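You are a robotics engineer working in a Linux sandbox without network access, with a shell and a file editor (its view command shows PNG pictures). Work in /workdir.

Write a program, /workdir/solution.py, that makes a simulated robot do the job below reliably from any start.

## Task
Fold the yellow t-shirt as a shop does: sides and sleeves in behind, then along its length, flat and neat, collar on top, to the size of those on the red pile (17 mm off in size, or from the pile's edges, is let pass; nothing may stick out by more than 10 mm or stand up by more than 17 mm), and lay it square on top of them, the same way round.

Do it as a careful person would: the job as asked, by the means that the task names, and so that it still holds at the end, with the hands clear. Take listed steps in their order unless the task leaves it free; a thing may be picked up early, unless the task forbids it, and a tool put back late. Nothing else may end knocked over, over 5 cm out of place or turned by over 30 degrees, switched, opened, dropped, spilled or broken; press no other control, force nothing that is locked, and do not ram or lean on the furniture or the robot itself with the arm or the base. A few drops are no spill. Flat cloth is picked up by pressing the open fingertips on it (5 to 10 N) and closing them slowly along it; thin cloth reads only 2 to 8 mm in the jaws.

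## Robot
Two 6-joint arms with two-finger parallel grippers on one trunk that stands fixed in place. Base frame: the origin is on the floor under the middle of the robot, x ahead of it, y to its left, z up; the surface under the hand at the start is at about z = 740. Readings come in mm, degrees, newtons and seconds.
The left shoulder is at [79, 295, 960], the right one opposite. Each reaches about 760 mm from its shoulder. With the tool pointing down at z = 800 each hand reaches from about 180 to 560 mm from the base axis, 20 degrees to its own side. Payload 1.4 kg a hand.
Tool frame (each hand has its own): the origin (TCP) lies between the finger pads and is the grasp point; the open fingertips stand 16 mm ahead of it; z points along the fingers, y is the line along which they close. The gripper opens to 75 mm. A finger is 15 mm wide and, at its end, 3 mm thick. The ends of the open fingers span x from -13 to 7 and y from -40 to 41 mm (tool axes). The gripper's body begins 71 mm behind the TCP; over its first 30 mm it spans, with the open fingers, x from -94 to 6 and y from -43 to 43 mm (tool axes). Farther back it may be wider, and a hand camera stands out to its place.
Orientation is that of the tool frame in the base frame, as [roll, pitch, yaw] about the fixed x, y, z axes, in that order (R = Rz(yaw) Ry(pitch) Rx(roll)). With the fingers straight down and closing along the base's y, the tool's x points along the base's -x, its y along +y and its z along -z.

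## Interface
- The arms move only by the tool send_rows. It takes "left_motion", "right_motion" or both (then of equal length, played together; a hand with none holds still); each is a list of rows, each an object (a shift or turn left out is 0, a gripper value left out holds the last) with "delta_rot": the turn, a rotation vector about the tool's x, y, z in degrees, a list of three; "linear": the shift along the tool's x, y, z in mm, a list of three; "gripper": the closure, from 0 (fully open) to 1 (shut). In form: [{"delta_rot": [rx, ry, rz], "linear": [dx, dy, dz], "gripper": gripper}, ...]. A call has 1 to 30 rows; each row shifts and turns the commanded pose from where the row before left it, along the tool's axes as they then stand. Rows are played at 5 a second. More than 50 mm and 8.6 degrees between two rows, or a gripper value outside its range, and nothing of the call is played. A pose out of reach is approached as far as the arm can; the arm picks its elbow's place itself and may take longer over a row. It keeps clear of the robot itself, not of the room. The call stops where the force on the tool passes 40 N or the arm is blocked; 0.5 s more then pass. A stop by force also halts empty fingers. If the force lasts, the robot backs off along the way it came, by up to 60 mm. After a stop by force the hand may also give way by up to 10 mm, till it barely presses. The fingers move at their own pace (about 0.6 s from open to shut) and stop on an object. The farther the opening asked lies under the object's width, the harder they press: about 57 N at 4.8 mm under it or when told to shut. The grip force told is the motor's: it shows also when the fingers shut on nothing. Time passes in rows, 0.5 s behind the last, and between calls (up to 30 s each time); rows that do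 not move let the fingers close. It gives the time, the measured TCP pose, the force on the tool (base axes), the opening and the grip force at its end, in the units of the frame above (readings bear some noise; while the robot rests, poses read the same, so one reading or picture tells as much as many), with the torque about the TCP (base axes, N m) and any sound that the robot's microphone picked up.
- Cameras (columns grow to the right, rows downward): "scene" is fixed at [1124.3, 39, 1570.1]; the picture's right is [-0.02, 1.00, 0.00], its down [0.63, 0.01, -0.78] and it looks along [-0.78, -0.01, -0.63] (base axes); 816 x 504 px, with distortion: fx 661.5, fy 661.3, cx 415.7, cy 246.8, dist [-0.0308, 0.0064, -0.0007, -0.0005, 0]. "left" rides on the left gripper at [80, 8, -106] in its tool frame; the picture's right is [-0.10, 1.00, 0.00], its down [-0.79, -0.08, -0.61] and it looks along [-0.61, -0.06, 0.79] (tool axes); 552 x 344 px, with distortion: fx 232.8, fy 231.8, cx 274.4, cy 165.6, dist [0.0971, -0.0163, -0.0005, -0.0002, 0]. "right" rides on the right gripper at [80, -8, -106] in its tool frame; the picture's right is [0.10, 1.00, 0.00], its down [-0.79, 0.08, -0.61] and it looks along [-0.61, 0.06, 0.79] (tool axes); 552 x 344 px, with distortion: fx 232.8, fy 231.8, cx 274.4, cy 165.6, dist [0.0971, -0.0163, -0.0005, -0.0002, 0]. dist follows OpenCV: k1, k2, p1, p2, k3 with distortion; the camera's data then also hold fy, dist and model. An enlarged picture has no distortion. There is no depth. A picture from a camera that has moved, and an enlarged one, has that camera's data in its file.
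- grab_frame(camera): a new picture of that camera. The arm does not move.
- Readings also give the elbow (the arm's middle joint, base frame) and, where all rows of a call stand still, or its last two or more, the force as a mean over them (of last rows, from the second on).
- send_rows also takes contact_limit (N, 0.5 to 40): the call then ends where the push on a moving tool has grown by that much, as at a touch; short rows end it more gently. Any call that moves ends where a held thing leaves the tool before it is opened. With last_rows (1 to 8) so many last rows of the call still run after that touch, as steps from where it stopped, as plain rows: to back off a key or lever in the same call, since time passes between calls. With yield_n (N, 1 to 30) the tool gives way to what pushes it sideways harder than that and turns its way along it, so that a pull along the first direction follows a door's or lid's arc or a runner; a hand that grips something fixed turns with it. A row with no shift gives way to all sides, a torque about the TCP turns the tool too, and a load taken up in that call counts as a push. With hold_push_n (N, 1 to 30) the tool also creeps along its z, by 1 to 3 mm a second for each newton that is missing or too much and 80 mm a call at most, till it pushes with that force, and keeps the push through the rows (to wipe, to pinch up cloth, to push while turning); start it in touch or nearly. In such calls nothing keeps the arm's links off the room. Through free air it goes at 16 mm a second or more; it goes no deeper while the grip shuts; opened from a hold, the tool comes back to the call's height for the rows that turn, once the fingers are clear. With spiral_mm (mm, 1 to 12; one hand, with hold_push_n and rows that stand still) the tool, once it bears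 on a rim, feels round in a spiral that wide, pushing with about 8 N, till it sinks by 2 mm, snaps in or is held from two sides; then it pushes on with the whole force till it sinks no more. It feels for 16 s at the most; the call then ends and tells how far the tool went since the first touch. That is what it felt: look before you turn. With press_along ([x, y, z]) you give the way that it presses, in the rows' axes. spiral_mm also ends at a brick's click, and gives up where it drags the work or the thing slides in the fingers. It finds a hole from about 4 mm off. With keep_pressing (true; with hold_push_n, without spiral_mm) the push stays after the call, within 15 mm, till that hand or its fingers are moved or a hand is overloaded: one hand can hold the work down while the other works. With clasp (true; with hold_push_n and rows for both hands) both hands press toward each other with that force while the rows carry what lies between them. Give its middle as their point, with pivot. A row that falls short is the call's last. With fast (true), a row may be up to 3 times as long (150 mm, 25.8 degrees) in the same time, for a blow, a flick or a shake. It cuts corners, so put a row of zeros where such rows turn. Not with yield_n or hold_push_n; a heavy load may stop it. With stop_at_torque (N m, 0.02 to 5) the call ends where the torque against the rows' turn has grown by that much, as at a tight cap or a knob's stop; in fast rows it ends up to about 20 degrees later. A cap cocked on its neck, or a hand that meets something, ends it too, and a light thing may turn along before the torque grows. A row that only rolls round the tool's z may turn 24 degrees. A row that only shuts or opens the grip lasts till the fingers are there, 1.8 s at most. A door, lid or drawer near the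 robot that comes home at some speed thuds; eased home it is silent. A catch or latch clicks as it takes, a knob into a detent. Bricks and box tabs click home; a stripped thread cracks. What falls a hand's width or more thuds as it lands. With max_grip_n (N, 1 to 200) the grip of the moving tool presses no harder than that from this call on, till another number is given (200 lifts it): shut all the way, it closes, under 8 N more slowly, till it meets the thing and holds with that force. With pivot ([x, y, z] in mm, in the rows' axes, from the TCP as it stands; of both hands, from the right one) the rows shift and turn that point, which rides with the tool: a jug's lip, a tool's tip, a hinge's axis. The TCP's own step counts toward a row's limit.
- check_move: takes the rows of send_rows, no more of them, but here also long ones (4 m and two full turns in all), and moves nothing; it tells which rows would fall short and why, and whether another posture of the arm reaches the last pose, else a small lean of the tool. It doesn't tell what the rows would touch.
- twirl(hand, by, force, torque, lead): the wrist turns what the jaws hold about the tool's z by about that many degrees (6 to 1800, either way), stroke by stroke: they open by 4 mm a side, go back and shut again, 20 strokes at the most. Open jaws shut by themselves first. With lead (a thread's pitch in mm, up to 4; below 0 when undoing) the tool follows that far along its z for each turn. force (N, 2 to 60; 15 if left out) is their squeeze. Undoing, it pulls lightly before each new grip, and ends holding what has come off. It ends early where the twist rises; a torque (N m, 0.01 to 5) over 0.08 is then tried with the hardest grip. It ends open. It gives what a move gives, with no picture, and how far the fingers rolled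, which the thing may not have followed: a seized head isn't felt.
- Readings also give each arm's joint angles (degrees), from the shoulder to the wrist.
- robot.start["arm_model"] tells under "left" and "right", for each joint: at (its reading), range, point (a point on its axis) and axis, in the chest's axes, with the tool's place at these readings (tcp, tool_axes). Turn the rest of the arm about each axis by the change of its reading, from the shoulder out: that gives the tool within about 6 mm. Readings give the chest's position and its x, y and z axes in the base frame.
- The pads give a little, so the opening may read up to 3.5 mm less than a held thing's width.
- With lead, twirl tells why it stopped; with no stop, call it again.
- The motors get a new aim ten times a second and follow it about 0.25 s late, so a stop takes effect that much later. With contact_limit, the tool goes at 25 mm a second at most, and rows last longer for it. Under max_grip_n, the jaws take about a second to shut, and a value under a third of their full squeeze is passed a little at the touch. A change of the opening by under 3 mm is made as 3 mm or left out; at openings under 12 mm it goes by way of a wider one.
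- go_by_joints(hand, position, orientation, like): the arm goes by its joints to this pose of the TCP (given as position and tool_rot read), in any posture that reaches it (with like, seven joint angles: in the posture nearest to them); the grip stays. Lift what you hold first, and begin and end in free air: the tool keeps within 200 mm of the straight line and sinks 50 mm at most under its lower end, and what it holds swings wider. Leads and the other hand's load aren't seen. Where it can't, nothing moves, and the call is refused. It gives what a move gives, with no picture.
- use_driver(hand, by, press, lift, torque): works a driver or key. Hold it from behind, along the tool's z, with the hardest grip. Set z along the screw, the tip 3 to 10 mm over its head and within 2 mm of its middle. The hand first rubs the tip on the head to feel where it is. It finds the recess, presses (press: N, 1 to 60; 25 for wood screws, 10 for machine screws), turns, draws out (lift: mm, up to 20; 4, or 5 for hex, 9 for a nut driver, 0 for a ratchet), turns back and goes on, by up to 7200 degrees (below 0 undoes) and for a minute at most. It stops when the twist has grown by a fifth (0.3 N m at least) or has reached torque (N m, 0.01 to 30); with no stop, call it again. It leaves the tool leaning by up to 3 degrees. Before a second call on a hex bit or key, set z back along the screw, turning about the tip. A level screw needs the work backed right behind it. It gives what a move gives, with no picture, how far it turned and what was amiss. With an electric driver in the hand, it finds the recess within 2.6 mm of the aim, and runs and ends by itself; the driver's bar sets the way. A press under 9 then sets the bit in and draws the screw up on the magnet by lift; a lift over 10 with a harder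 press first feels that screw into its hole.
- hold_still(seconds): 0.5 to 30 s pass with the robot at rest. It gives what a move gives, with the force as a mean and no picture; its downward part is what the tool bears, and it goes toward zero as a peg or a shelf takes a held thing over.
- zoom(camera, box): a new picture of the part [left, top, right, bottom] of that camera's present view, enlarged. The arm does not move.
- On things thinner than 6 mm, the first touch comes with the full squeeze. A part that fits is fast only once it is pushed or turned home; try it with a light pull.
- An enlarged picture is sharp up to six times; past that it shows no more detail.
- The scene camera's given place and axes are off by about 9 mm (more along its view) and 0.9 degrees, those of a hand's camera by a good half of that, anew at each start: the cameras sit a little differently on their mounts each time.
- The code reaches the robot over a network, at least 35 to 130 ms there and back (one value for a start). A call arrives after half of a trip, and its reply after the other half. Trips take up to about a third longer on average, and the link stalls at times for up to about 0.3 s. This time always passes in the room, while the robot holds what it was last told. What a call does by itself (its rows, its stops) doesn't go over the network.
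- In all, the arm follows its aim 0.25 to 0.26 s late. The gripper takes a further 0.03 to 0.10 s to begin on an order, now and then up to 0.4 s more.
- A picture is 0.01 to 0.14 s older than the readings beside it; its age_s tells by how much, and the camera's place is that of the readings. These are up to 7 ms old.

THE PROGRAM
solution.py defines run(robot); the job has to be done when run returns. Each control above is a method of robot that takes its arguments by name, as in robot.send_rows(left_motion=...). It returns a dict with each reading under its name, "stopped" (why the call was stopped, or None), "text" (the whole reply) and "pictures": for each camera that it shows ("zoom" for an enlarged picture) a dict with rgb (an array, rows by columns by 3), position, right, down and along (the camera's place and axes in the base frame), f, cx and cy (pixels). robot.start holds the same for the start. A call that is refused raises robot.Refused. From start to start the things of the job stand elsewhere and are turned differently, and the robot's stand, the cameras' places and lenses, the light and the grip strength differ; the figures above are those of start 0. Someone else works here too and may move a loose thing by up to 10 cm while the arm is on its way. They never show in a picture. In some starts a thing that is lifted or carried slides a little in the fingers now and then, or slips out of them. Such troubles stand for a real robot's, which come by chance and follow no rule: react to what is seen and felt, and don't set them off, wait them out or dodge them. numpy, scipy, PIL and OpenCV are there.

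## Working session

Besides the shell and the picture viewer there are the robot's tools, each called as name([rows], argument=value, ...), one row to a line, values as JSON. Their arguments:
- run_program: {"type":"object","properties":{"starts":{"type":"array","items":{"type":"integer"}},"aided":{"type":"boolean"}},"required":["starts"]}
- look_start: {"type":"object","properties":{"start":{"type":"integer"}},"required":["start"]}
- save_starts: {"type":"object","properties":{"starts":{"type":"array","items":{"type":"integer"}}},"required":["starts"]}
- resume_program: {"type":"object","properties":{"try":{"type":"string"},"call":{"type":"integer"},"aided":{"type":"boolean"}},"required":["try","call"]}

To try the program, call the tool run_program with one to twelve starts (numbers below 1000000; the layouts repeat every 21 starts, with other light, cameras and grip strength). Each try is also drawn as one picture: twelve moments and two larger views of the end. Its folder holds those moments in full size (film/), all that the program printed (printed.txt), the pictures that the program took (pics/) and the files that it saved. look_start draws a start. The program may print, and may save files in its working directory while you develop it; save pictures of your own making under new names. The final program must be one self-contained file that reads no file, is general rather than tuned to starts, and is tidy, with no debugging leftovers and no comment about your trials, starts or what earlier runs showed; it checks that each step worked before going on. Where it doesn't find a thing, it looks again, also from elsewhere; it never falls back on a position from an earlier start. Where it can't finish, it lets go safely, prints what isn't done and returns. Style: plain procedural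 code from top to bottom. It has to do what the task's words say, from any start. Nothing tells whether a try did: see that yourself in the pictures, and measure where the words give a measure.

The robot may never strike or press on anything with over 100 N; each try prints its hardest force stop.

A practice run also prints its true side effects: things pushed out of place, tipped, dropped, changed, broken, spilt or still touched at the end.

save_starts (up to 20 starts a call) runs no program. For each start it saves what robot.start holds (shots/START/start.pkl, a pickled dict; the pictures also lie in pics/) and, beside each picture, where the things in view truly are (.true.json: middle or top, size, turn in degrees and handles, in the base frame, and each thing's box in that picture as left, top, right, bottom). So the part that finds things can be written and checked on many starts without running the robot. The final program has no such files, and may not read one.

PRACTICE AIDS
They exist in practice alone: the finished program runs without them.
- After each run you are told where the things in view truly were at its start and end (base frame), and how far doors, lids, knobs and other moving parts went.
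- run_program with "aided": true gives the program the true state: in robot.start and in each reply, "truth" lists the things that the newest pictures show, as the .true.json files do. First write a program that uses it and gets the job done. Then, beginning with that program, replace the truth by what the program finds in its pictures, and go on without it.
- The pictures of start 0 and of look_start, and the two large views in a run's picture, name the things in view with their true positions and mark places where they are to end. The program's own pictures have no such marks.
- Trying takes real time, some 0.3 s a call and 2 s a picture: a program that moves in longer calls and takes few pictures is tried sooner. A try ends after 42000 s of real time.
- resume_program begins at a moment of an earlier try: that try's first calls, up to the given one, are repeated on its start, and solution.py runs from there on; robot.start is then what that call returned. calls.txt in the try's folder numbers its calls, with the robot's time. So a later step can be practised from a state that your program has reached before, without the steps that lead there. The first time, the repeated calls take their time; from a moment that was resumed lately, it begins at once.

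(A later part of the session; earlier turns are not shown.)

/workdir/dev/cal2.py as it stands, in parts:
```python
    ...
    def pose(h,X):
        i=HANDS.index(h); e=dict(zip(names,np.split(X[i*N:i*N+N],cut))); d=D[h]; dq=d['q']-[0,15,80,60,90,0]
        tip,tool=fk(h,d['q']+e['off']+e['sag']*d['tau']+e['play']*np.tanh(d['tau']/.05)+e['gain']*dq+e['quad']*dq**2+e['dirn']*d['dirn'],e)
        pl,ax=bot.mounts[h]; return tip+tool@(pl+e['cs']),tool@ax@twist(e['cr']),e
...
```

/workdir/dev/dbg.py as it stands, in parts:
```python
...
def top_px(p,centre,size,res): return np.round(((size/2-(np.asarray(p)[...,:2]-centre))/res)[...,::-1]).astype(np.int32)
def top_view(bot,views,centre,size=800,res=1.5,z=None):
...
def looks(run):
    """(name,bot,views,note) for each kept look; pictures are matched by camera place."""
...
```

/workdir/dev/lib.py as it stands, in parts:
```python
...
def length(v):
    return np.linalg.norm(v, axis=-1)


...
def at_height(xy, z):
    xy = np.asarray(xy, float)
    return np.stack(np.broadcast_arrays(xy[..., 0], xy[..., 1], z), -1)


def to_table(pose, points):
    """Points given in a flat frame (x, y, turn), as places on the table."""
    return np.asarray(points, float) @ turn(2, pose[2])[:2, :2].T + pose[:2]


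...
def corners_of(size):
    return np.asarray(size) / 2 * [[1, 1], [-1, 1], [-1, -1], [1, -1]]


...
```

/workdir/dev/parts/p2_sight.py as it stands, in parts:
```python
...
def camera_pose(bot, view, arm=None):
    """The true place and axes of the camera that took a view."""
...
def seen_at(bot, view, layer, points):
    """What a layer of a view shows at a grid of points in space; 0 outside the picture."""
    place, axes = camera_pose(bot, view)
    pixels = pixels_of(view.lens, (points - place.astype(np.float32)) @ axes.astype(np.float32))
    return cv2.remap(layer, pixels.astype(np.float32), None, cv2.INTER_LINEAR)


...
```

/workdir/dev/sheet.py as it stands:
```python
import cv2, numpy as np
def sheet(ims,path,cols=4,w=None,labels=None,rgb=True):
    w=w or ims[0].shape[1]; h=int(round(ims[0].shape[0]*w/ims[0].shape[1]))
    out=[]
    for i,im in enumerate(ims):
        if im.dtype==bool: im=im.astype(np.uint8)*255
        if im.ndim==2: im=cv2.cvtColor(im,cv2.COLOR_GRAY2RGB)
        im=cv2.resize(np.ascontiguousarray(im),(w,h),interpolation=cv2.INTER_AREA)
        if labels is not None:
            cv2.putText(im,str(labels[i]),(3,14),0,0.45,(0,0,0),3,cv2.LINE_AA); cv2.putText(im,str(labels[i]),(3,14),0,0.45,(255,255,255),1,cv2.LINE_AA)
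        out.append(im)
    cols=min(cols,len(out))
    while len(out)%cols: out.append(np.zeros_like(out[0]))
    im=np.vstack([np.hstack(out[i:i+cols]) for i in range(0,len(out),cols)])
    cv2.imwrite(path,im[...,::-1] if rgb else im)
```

View /workdir/view/a.png

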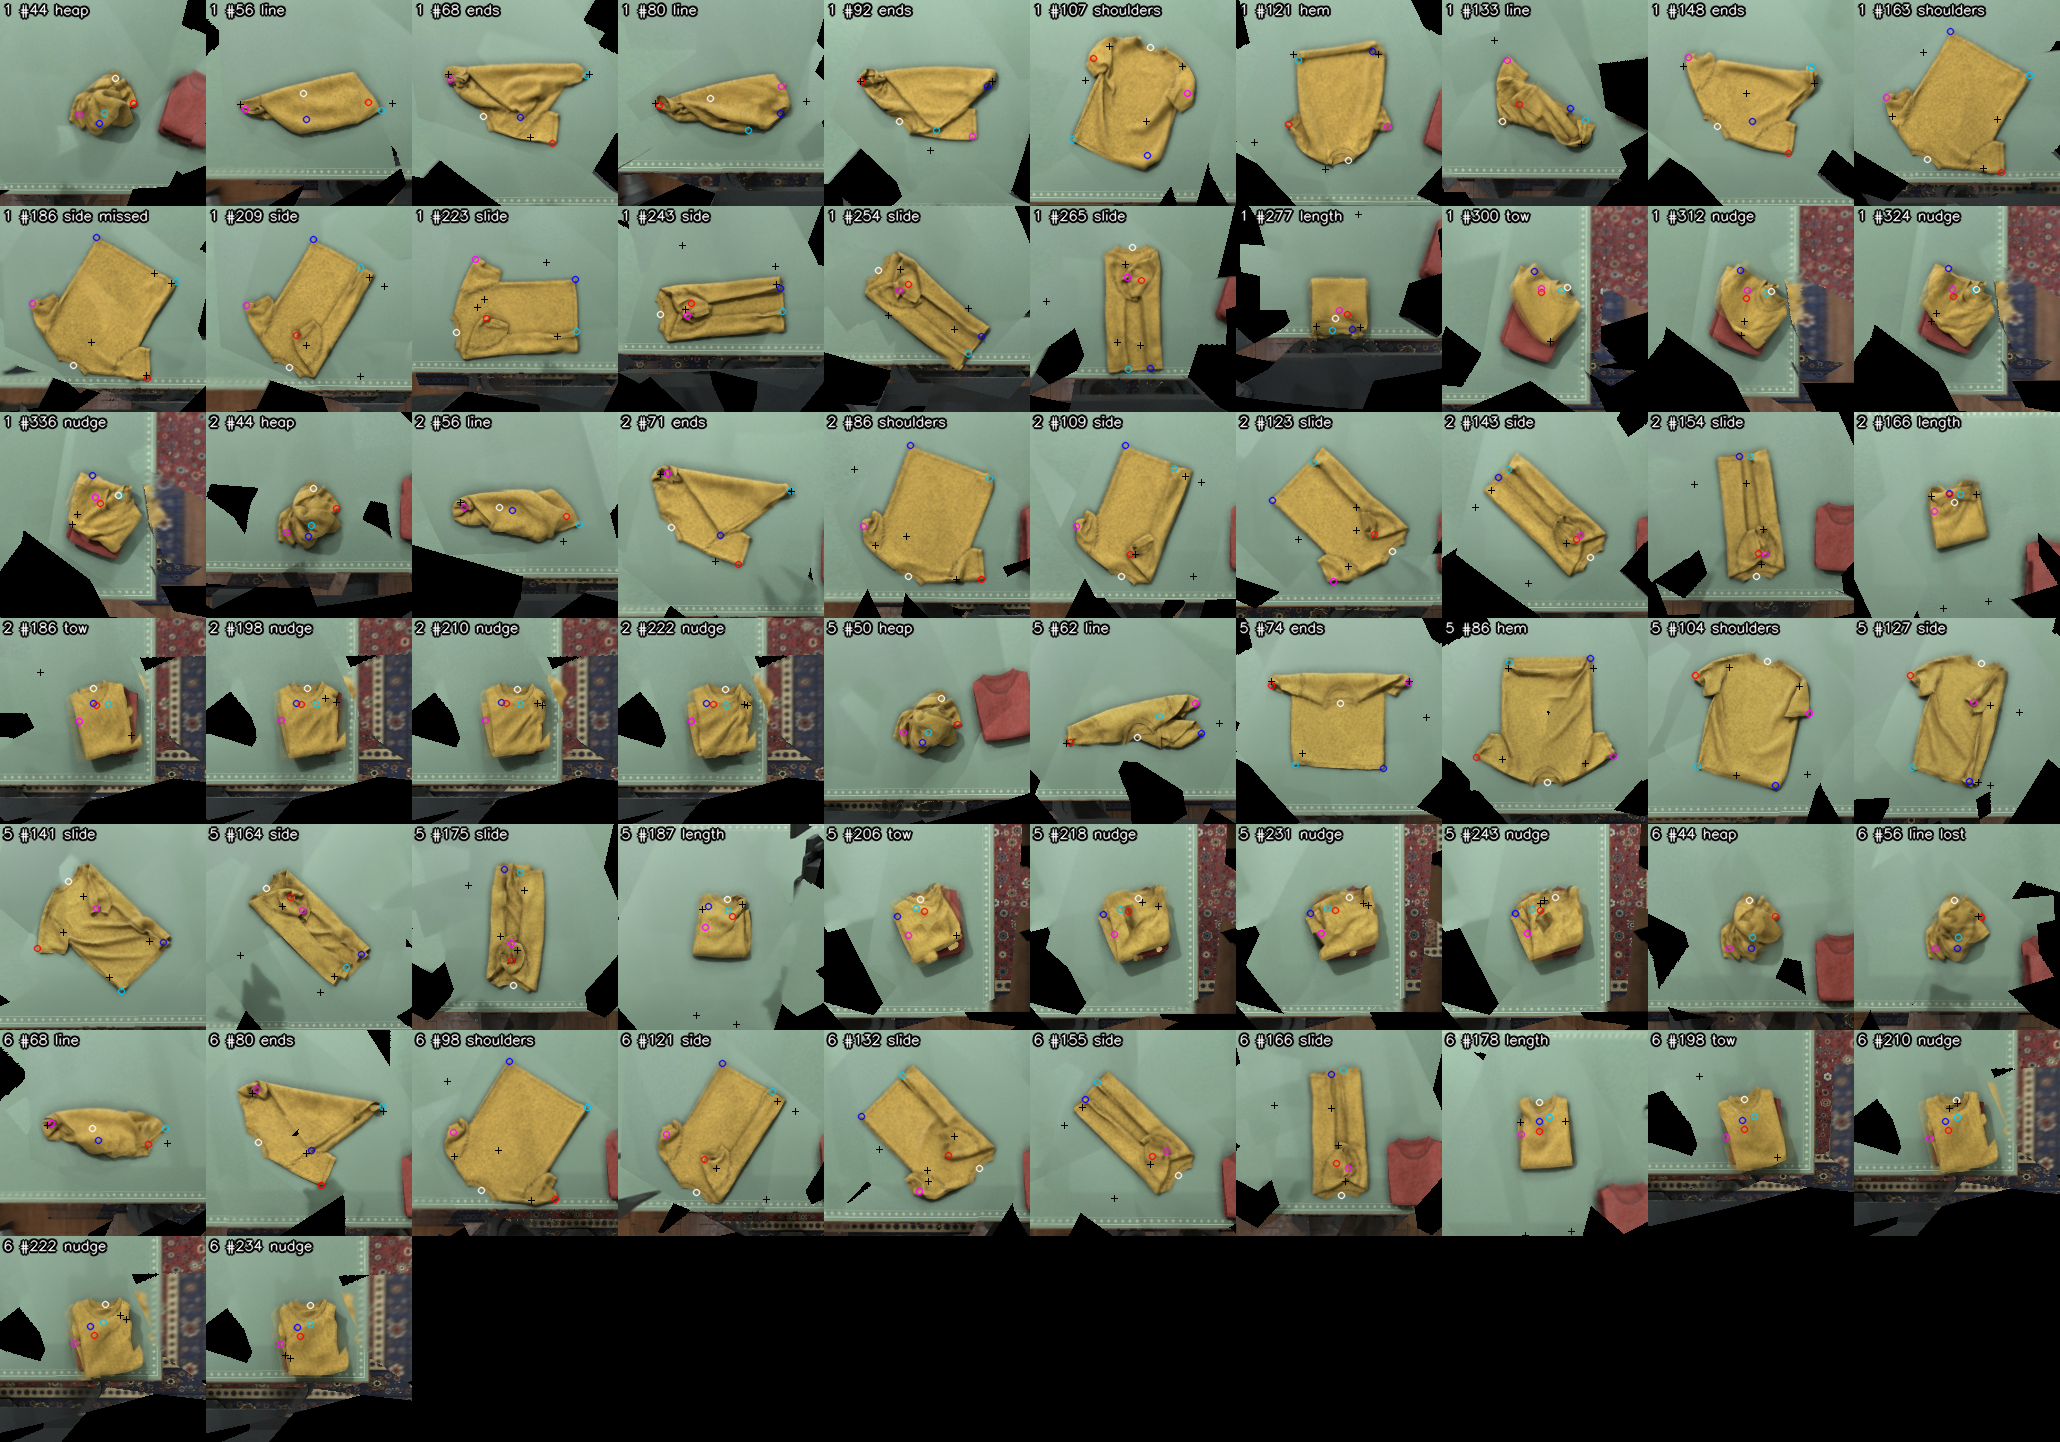

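```bash
cd /workdir/dev; cat > show2.py <<'EOF'
"""show2.py run what,what [starts] cols= : close top views of packs"""
from dbg import *
import glob,os
ims=[];lab=[]; opt=dict(a.split('=') for a in sys.argv[3:] if '=' in a); S=[a for a in sys.argv[3:] if '=' not in a]
runs=[f'{sys.argv[1]}_start{s}' for s in S] or sorted((os.path.basename(p) for p in glob.glob(f'/workdir/runs/{sys.argv[1]}_*')),key=lambda r:int(r.split('start')[1]))
size=int(opt.get('size',340)); res=float(opt.get('res',1.1))
for r in runs:
    for name,bot,views,k in looks(r):
        if name not in sys.argv[2].split(','): continue
        o=k['outline']; on=k['height']>40; c=bot.pile.pose[:2] if on else (o.max(0)+o.min(0))/2
        V=[v for v in views if v.camera!='scene']; z=bot.table_z+k['height']+(6 if k['height']>10 else 0)
        V=sorted(V,key=lambda v:length(camera_pose(bot,v)[0][:2]-c)+1000*(seen_at(bot,v,v.masks[...,1].copy(),at_height(to_table(np.r_[c,0],corners_of([120,120]))[None],z).astype('f4')).min()<128))
        im=top_view(bot,V,c,size,res,z).copy(); P=lambda p:top_px(np.array(p),c,size,res)
        if on: cv2.polylines(im,[P(to_table(bot.pile.pose,corners_of([229,189])))],True,(0,0,255),1,cv2.LINE_AA)
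        cv2.polylines(im,[P(o)],True,(255,255,255),1,cv2.LINE_AA)
        for p in k.get('marks',[]): cv2.drawMarker(im,tuple(P(p).tolist()),(0,0,0),cv2.MARKER_CROSS,9)
        y=[t for t in k.get('truth') or [] if 'yellow' in t['name']]
        ims.append(im); lab.append(f"{r.split('start')[1]} #{k['n']} {name} "+(f"h{y[0]['top_z']-(782 if on else 740):.0f}" if y else ''))
sheet(ims,'/workdir/view/a.png',int(opt.get('cols',6)),labels=lab)
EOF
./py show2.py 017 length,tow,nudge 2 5 6 8 12 7 cols=6; for s in 2 5 6 8 12; do grep -v '^  #' ../runs/017_start$s/printed.txt | awk '/MOVE length/{p=1} p' | grep -v '^LOOK\|^PILE' | cut -c1-330 | head -17 | sed 's/array//g;s/np.float64//g'; echo; done
```

```text
MOVE length strain 5.1 cost 0.0  right [326.  -46.  741.1]->[689.3  -5.6 767.9] jaws [-173.7 -172.3] lean [10.  48.4] left [300.  106.  743.9]->[681.3 148.4 767.9] jaws [6.3 4. ] lean [35.  48.4] 
   got right [-2.5 -0.6  1. ] w2.9 left [4.9 2.9 0.6] w2.2 
   laid right [-1.6  4.5  0.4] w2.9 left [-5.1 -0.   0.7] w2.2 
   trim {'right': ([ 3.2, -4.7, -0.4]), 'left': ([ 1.8,  1.9, -0.7])} {'right': ([-3.2,  4.7,  0.4]), 'left': ([-1.8, -1.9,  0.7])}
   trimmed {'right': ([-3.2,  4.7,  0.4]), 'left': ([-1.8, -1.9,  0.7])}
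FOLDED [623.1  62.1  10.2] [203.1 181. ] out 5.2 in -18.9 ('neck', ([38.7,  1.1]))
MOVE tow strain 1.7 cost 0.0  right [588.  -22.  743.9]->[ 374.1 -331.   795.9] jaws [77.3 69. ] lean [35.  0.] {'grip': ([-49.5, -76.5]), 'bend': ([565.8, -67.3]), 'cost': (1.203549942311832), 'skew': (3.408533861361718), 'err': (0.5408881796345781)}
   got right [-2.9  5.6  0.2] w4.0 
   laid right [0.9 9.7 3.9] w4.0 
   trim {'right': ([-2.8, -3.6, -3.9])} {'right': ([2.8, 3.6, 3.9])}
   trim {'right': ([-2.4, -1. , -1.1])} {'right': ([2.4, 1. , 1.1])}
   trimmed {'right': ([2.4, 1. , 1.1])}
FOLDED [ 428.8 -235.6  369.6] [227.8 187.6] out 8.2 in -20.0 ('neck', ([106.3,  16. ]))
ON PILE [ 4.7 23.8] turn 11.3 size [227.8 187.6] off 47.8
nudge [ 57.1 -77.1] [-22. -32.] swing -12.3 left 6.1 strain 0.3
MOVE nudge strain 0.3 cost 0.0  right [ 498.  -302.   783.1]->[ 481.7 -337.2  795.9] jaws [136.2 128.7] lean [10. 15.] 
   got right [-5.4  3.   2.2] w5.4 

MOVE length strain 5.6 cost 0.0  right [294.  -76.  742.6]->[702.1 -97.  768.2] jaws [ 177.1 -179.6] lean [20.  48.4] left [324.   58.  744.2]->[686.1  39.4 768.2] jaws [-2.9  1.4] lean [35. 62.] 
   got right [ 1.8 -3.3  1. ] w4.8 left [1.  0.5 0.1] w2.0 
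   laid right [-2.3 -0.7  3.5] w2.4 left [-3.9 -2.6  1. ] w2.0 
   trim {'right': ([ 1. , -2.5, -3.5]), 'left': ([ 3.4,  3.2, -1. ])} {'right': ([-1. ,  2.5,  3.5]), 'left': ([-3.4, -3.2,  1. ])}
   trimmed {'right': ([-1. ,  2.5,  3.5]), 'left': ([-3.4, -3.2,  1. ])}
FOLDED [627.1 -32.3 354.7] [218.2 178.5] out 6.1 in -22.5 ('neck', ([92.9, -7.1]))
MOVE tow strain 3.3 cost 0.0  right [ 570.  -104.   743.5]->[ 485.4 -587.6  796.2] jaws [51.4 69.8] lean [28. 30.] {'grip': ([-50.2, -76.7]), 'bend': ([ 626. , -327.2]), 'cost': (2.886556356292386), 'skew': (-52.648592185475195), 'err': (0.7501679604472429)}
   got right [1.8 4.6 3.4] w4.0 
   laid right [3.4 7.4 4.3] w3.6 
   trim {'right': ([-2.7, -2.5, -4.3])} {'right': ([2.7, 2.5, 4.3])}
   trimmed {'right': ([2.7, 2.5, 4.3])}
FOLDED [ 516.7 -481.    27.2] [210.9 189.8] out 4.6 in -16.1 ('neck', ([ 88.1, -24. ]))
ON PILE [ 0.3 26.7] turn 17.8 size [210.9 189.8] off 63.5
nudge [ 49.9 -76.3] [-34. -42.] swing -17.3 left 7.4 strain 1.3
MOVE nudge strain 1.3 cost 0.0  right [ 596.  -526.   786.2]->[ 585.  -578.9  796.2] jaws [120.4 103.6] lean [35. 30.] 
   got right [-10.2   1.   -1.4] w3.2 
   laid right [-11.8   1.8   3.8] w3.2 

MOVE length strain 2.6 cost 0.0  right [350.  -84.  741.1]->[723.1 -65.3 767.9] jaws [-177.1  171.2] lean [10. 60.] left [336.   70.  743.9]->[721.6  89.3 767.9] jaws [2.9 5.7] lean [35. 62.] 
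   got right [ 2.4 -0.5  1.5] w3.1 left [ 0.1  2.5 -0. ] w2.7 
   laid right [ 0.2 -0.6 -1.8] w2.9 left [-0.8 -1.6 -0.3] w2.3 
   trim {'right': ([-1.6, -0.1,  1.8]), 'left': ([0.5, 4. , 0.3])} {'right': ([ 1.6,  0.1, -1.8]), 'left': ([-0.5, -4. , -0.3])}
   trimmed {'right': ([ 1.6,  0.1, -1.8]), 'left': ([-0.5, -4. , -0.3])}
FOLDED [683.8   5.5   1.8] [243.7 177.2] out 5.0 in -22.0 ('neck', ([105.7,  13.2]))
MOVE tow strain 2.8 cost 0.0  left [584.  -72.  744.4]->[ 308.  -339.   795.9] jaws [37.8 33.2] lean [40. 62.] {'grip': ([-102.2,  -74.3]), 'bend': ([ 558.1, -145.8]), 'cost': (2.041365990070002), 'skew': (-32.81299210898848), 'err': (0.6033979771173108)}
   got left [1.9 5.1 2.2] w4.3 
   laid left [6.9 8.6 4.1] w3.8 
   trim {'left': ([-5.2, -3.5, -4.1])} {'left': ([5.2, 3.5, 4.1])}
   trim {'left': ([-2.7,  1.2, -5. ])} {'left': ([ 2.7, -1.2,  5. ])}
   trimmed {'left': ([ 2.7, -1.2,  5. ])}
FOLDED [ 394.2 -253.    15.3] [240.9 188. ] out 3.5 in -10.4 ('neck', ([115.9,  -3.7]))
ON PILE [-8.1  9.1] turn 12.1 size [240.9 188. ] off 36.5
nudge [90.7 -0.9] [  8. -32.] swing -10.7 left 8.9 strain 0.3
MOVE nudge strain 0.3 cost 0.0  right [ 482.  -230.   781.9]->[ 498.1 -258.8  795.9] jaws [14.7  5.3] lean [0. 0.] 
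   got right [-6.9 -5.5  0. ] w2.3 

MOVE length strain 6.4 cost 0.0  right [294.   26.  742.4]->[684.4 -10.9 768. ] jaws [174.6 173. ] lean [20.  48.4] left [318.  174.  743.3]->[688.6 139.  768. ] jaws [-5.4  3.6] lean [28.  48.4] 
   got right [-1.8 -3.9  1.2] w2.9 left [6.3 2.  0.5] w3.5 
   laid right [-3.1 -0.8  1.1] w2.9 left [-3.   2.6 -1.8] w3.2 
   trim {'right': ([ 3.5, -3.3, -1.1]), 'left': ([-0.3,  0.2,  1.8])} {'right': ([-3.5,  3.3,  1.1]), 'left': ([ 0.3, -0.2, -1.8])}
   trimmed {'right': ([-3.5,  3.3,  1.1]), 'left': ([ 0.3, -0.2, -1.8])}
FOLDED [618.   77.6 357.2] [215.3 187.6] out 6.4 in -31.0 ('neck', ([ 62.9, -17.5]))
MOVE tow strain 2.9 cost 0.0  right [566.   0. 744.]->[ 482.9 -342.7  796. ] jaws [66.2 84.3] lean [35. 15.] {'grip': ([-48.2, -80. ]), 'bend': ([513.9, -58.4]), 'cost': (2.13944098600607), 'skew': (7.855617520592091), 'err': (-0.3175916347720431)}
   got right [-3.4  4.9  1.5] w4.2 
   laid right [-5.9  6.7  3.6] w3.8 
   trim {'right': ([ 1.1, -3.2, -3.6])} {'right': ([-1.1,  3.2,  3.6])}
   trimmed {'right': ([-1.1,  3.2,  3.6])}
FOLDED [ 467.8 -222.9   47.9] [215.6 193.5] out 17.3 in -22.1 ('neck', ([ 96.8, -17.8]))
ON PILE [-21.9  41.8] turn 29.1 size [215.6 193.5] off 106.5
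nudge [ 54.8 -80.1] [-44. -70.] swing -25.3 left 20.8 strain 0.3
MOVE nudge strain 0.3 cost 0.0  right [ 564.  -236.   783.2]->[ 586.4 -315.6  796. ] jaws [172.2 147.6] lean [10. 15.] 
   got right [ 2.7  1.6 -0.2] w3.5 
   laid right [-0.3  3.6  5.2] w3.5 

MOVE length strain 4.3 cost 0.0  right [ 350.  -176.   741.3]->[694.1 -29.6 768.1] jaws [-157.  -156.6] lean [10.  48.4] left [292.  -36.  744.1]->[633.4 109.2 768.1] jaws [23. 23.] lean [35.  35.5] 
   got right [ 0.6  1.2 -0.9] w2.9 left [1.6 3.7 0.1] w2.3 
   laid right [-2.8 -1.1 -2.8] w2.5 left [-4.3 -0.7  0.6] w2.3 
   trim {'right': ([1.8, 1.6, 2.8]), 'left': ([ 1.6,  2.5, -0.6])} {'right': ([-1.8, -1.6, -2.8]), 'left': ([-1.6, -2.5,  0.6])}
   trimmed {'right': ([-1.8, -1.6, -2.8]), 'left': ([-1.6, -2.5,  0.6])}
FOLDED [591.3   5.1  25.7] [196.5 189.6] out 6.2 in -8.5 ('neck', ([ 44. , -27.9]))
MOVE tow strain 1.5 cost 0.0  right [582.  -90.  742.5]->[ 426.4 -484.   796.1] jaws [84.4 66.8] lean [20.  24.5] {'grip': ([-49.6, -81.7]), 'bend': ([ 562.7, -198.9]), 'cost': (1.2222763345050278), 'skew': (4.473841038406647), 'err': (0.10903562841721737)}
   got right [-3.1  6.   0.2] w6.7 
   laid right [0.5 7.9 2.1] w6.3 
   trim {'right': ([-2. , -1.3, -2.1])} {'right': ([2. , 1.3, 2.1])}
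   trimmed {'right': ([2. , 1.3, 2.1])}
FOLDED [ 473.9 -386.    13.1] [215.1 193.6] out 2.2 in -20.3 ('neck', ([ 95.1, -24.3]))
ON PILE [14.4 11.4] turn 4.4 size [215.1 193.6] off 22.1
nudge [-43.3 -80.3] [-20.  -8.] swing -4.6 left 2.2 strain 0.2
MOVE nudge strain 0.2 cost 0.0  right [ 450.  -474.   783.3]->[ 432.3 -486.3  796.1] jaws [74.8 71.9] lean [10.  24.8] 
   got right [2.3 4.6 2.1] w6.5 
   laid right [ 4.5 10.4 -0.8] w6.3 
```

View /workdir/view/a.png

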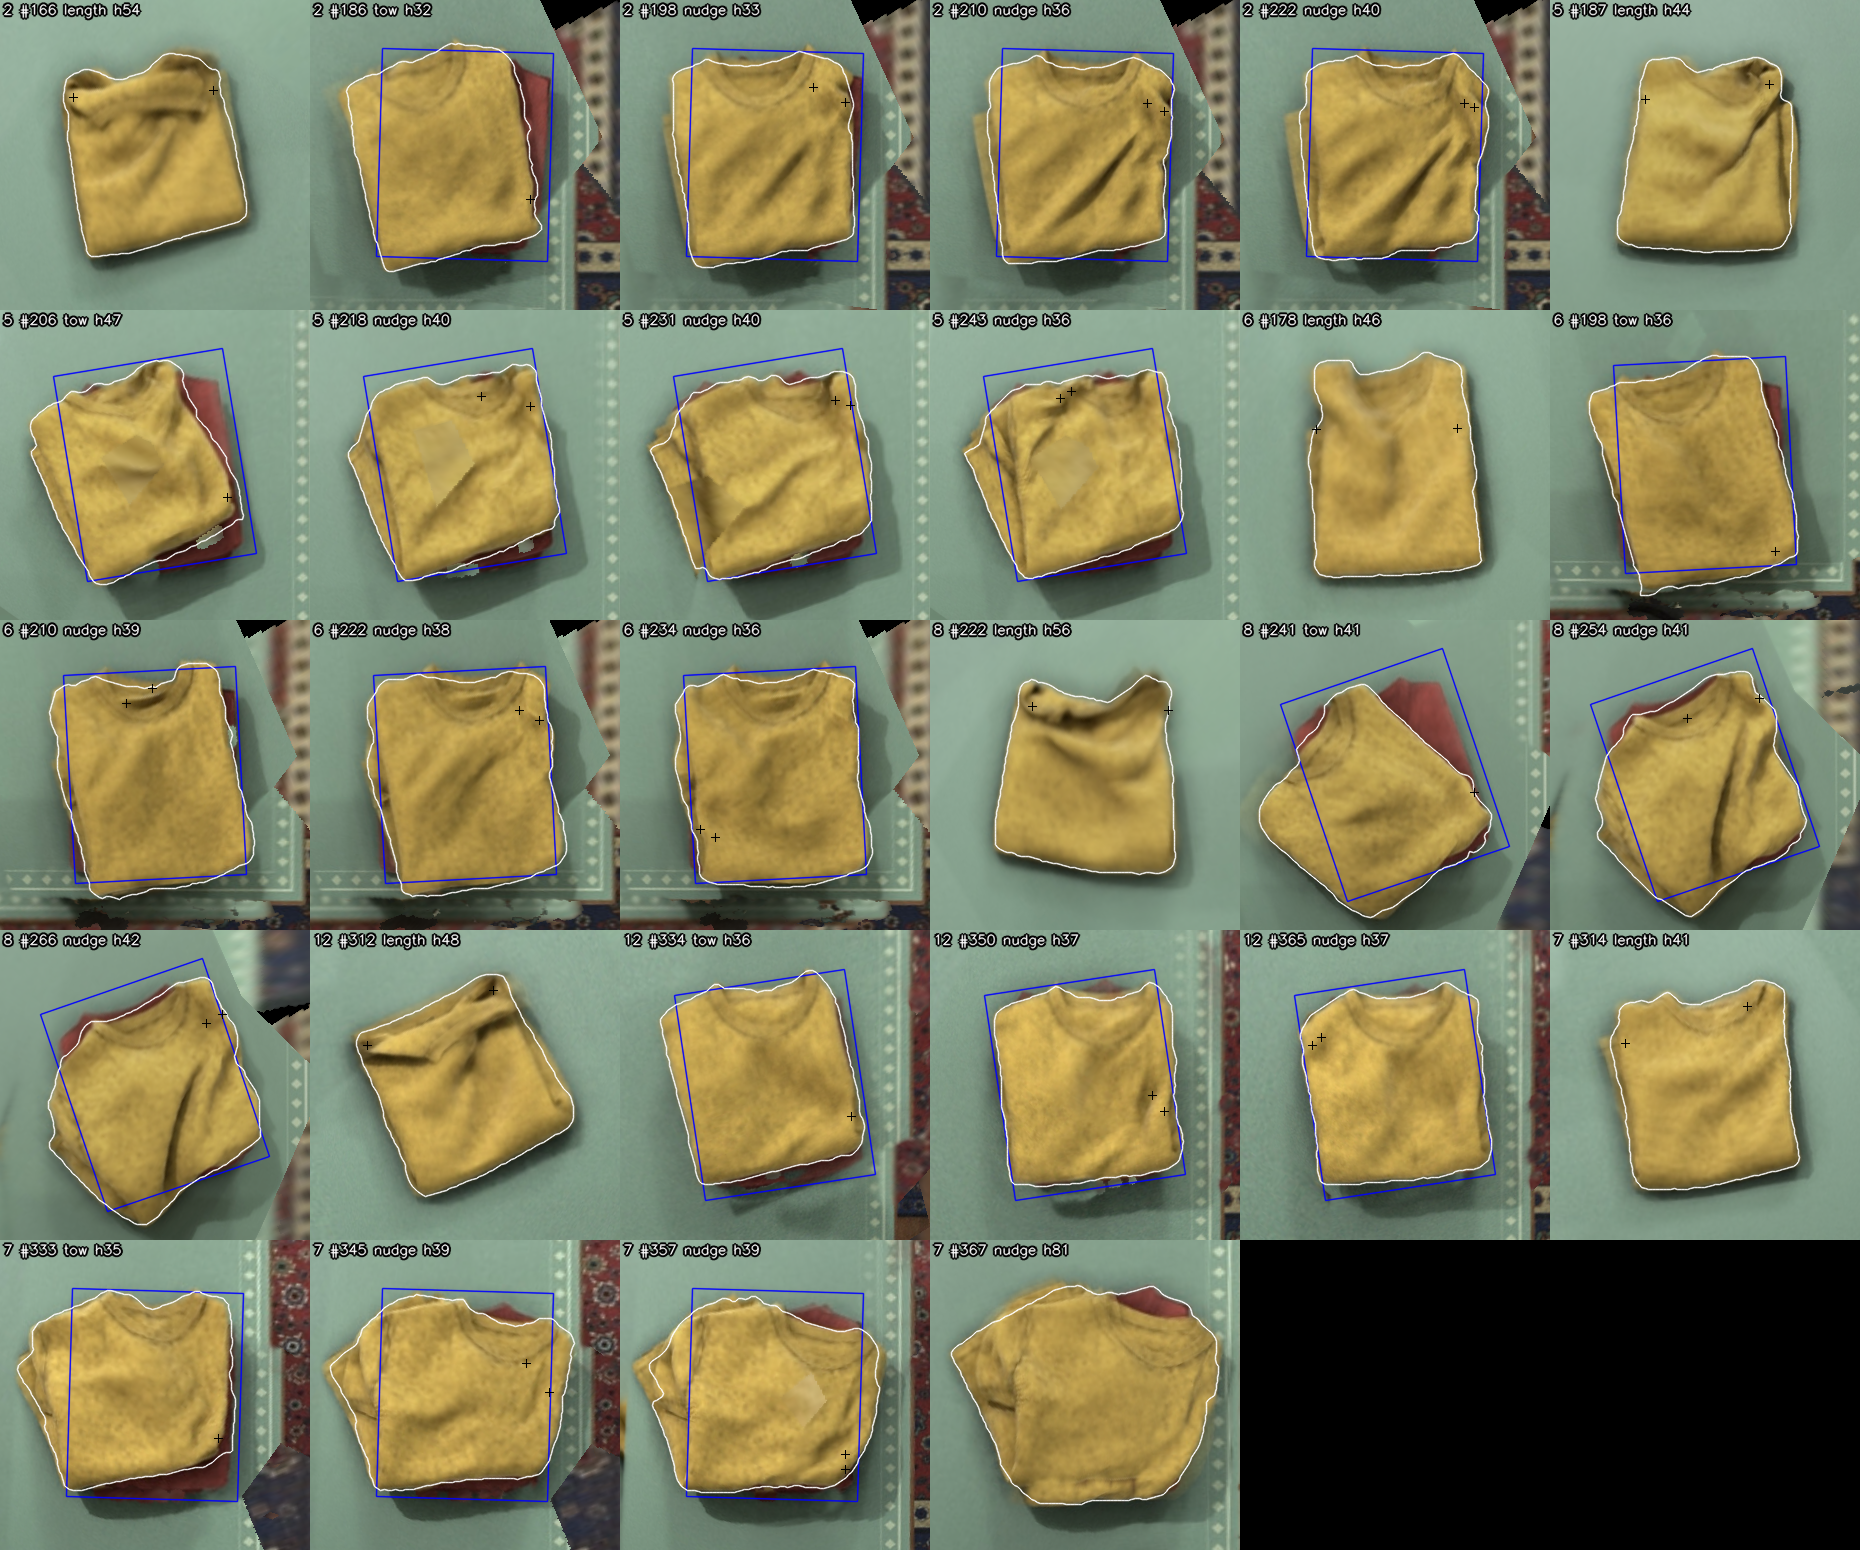

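```bash
cd /workdir/dev; ./py show.py 017 3 4 9 cols=11 size=700 res=3.8; cp ../view/a.png ../view/b.png; ./py show.py 017 10 12 15 cols=11 size=700 res=3.8
```

```text
(no output)
```

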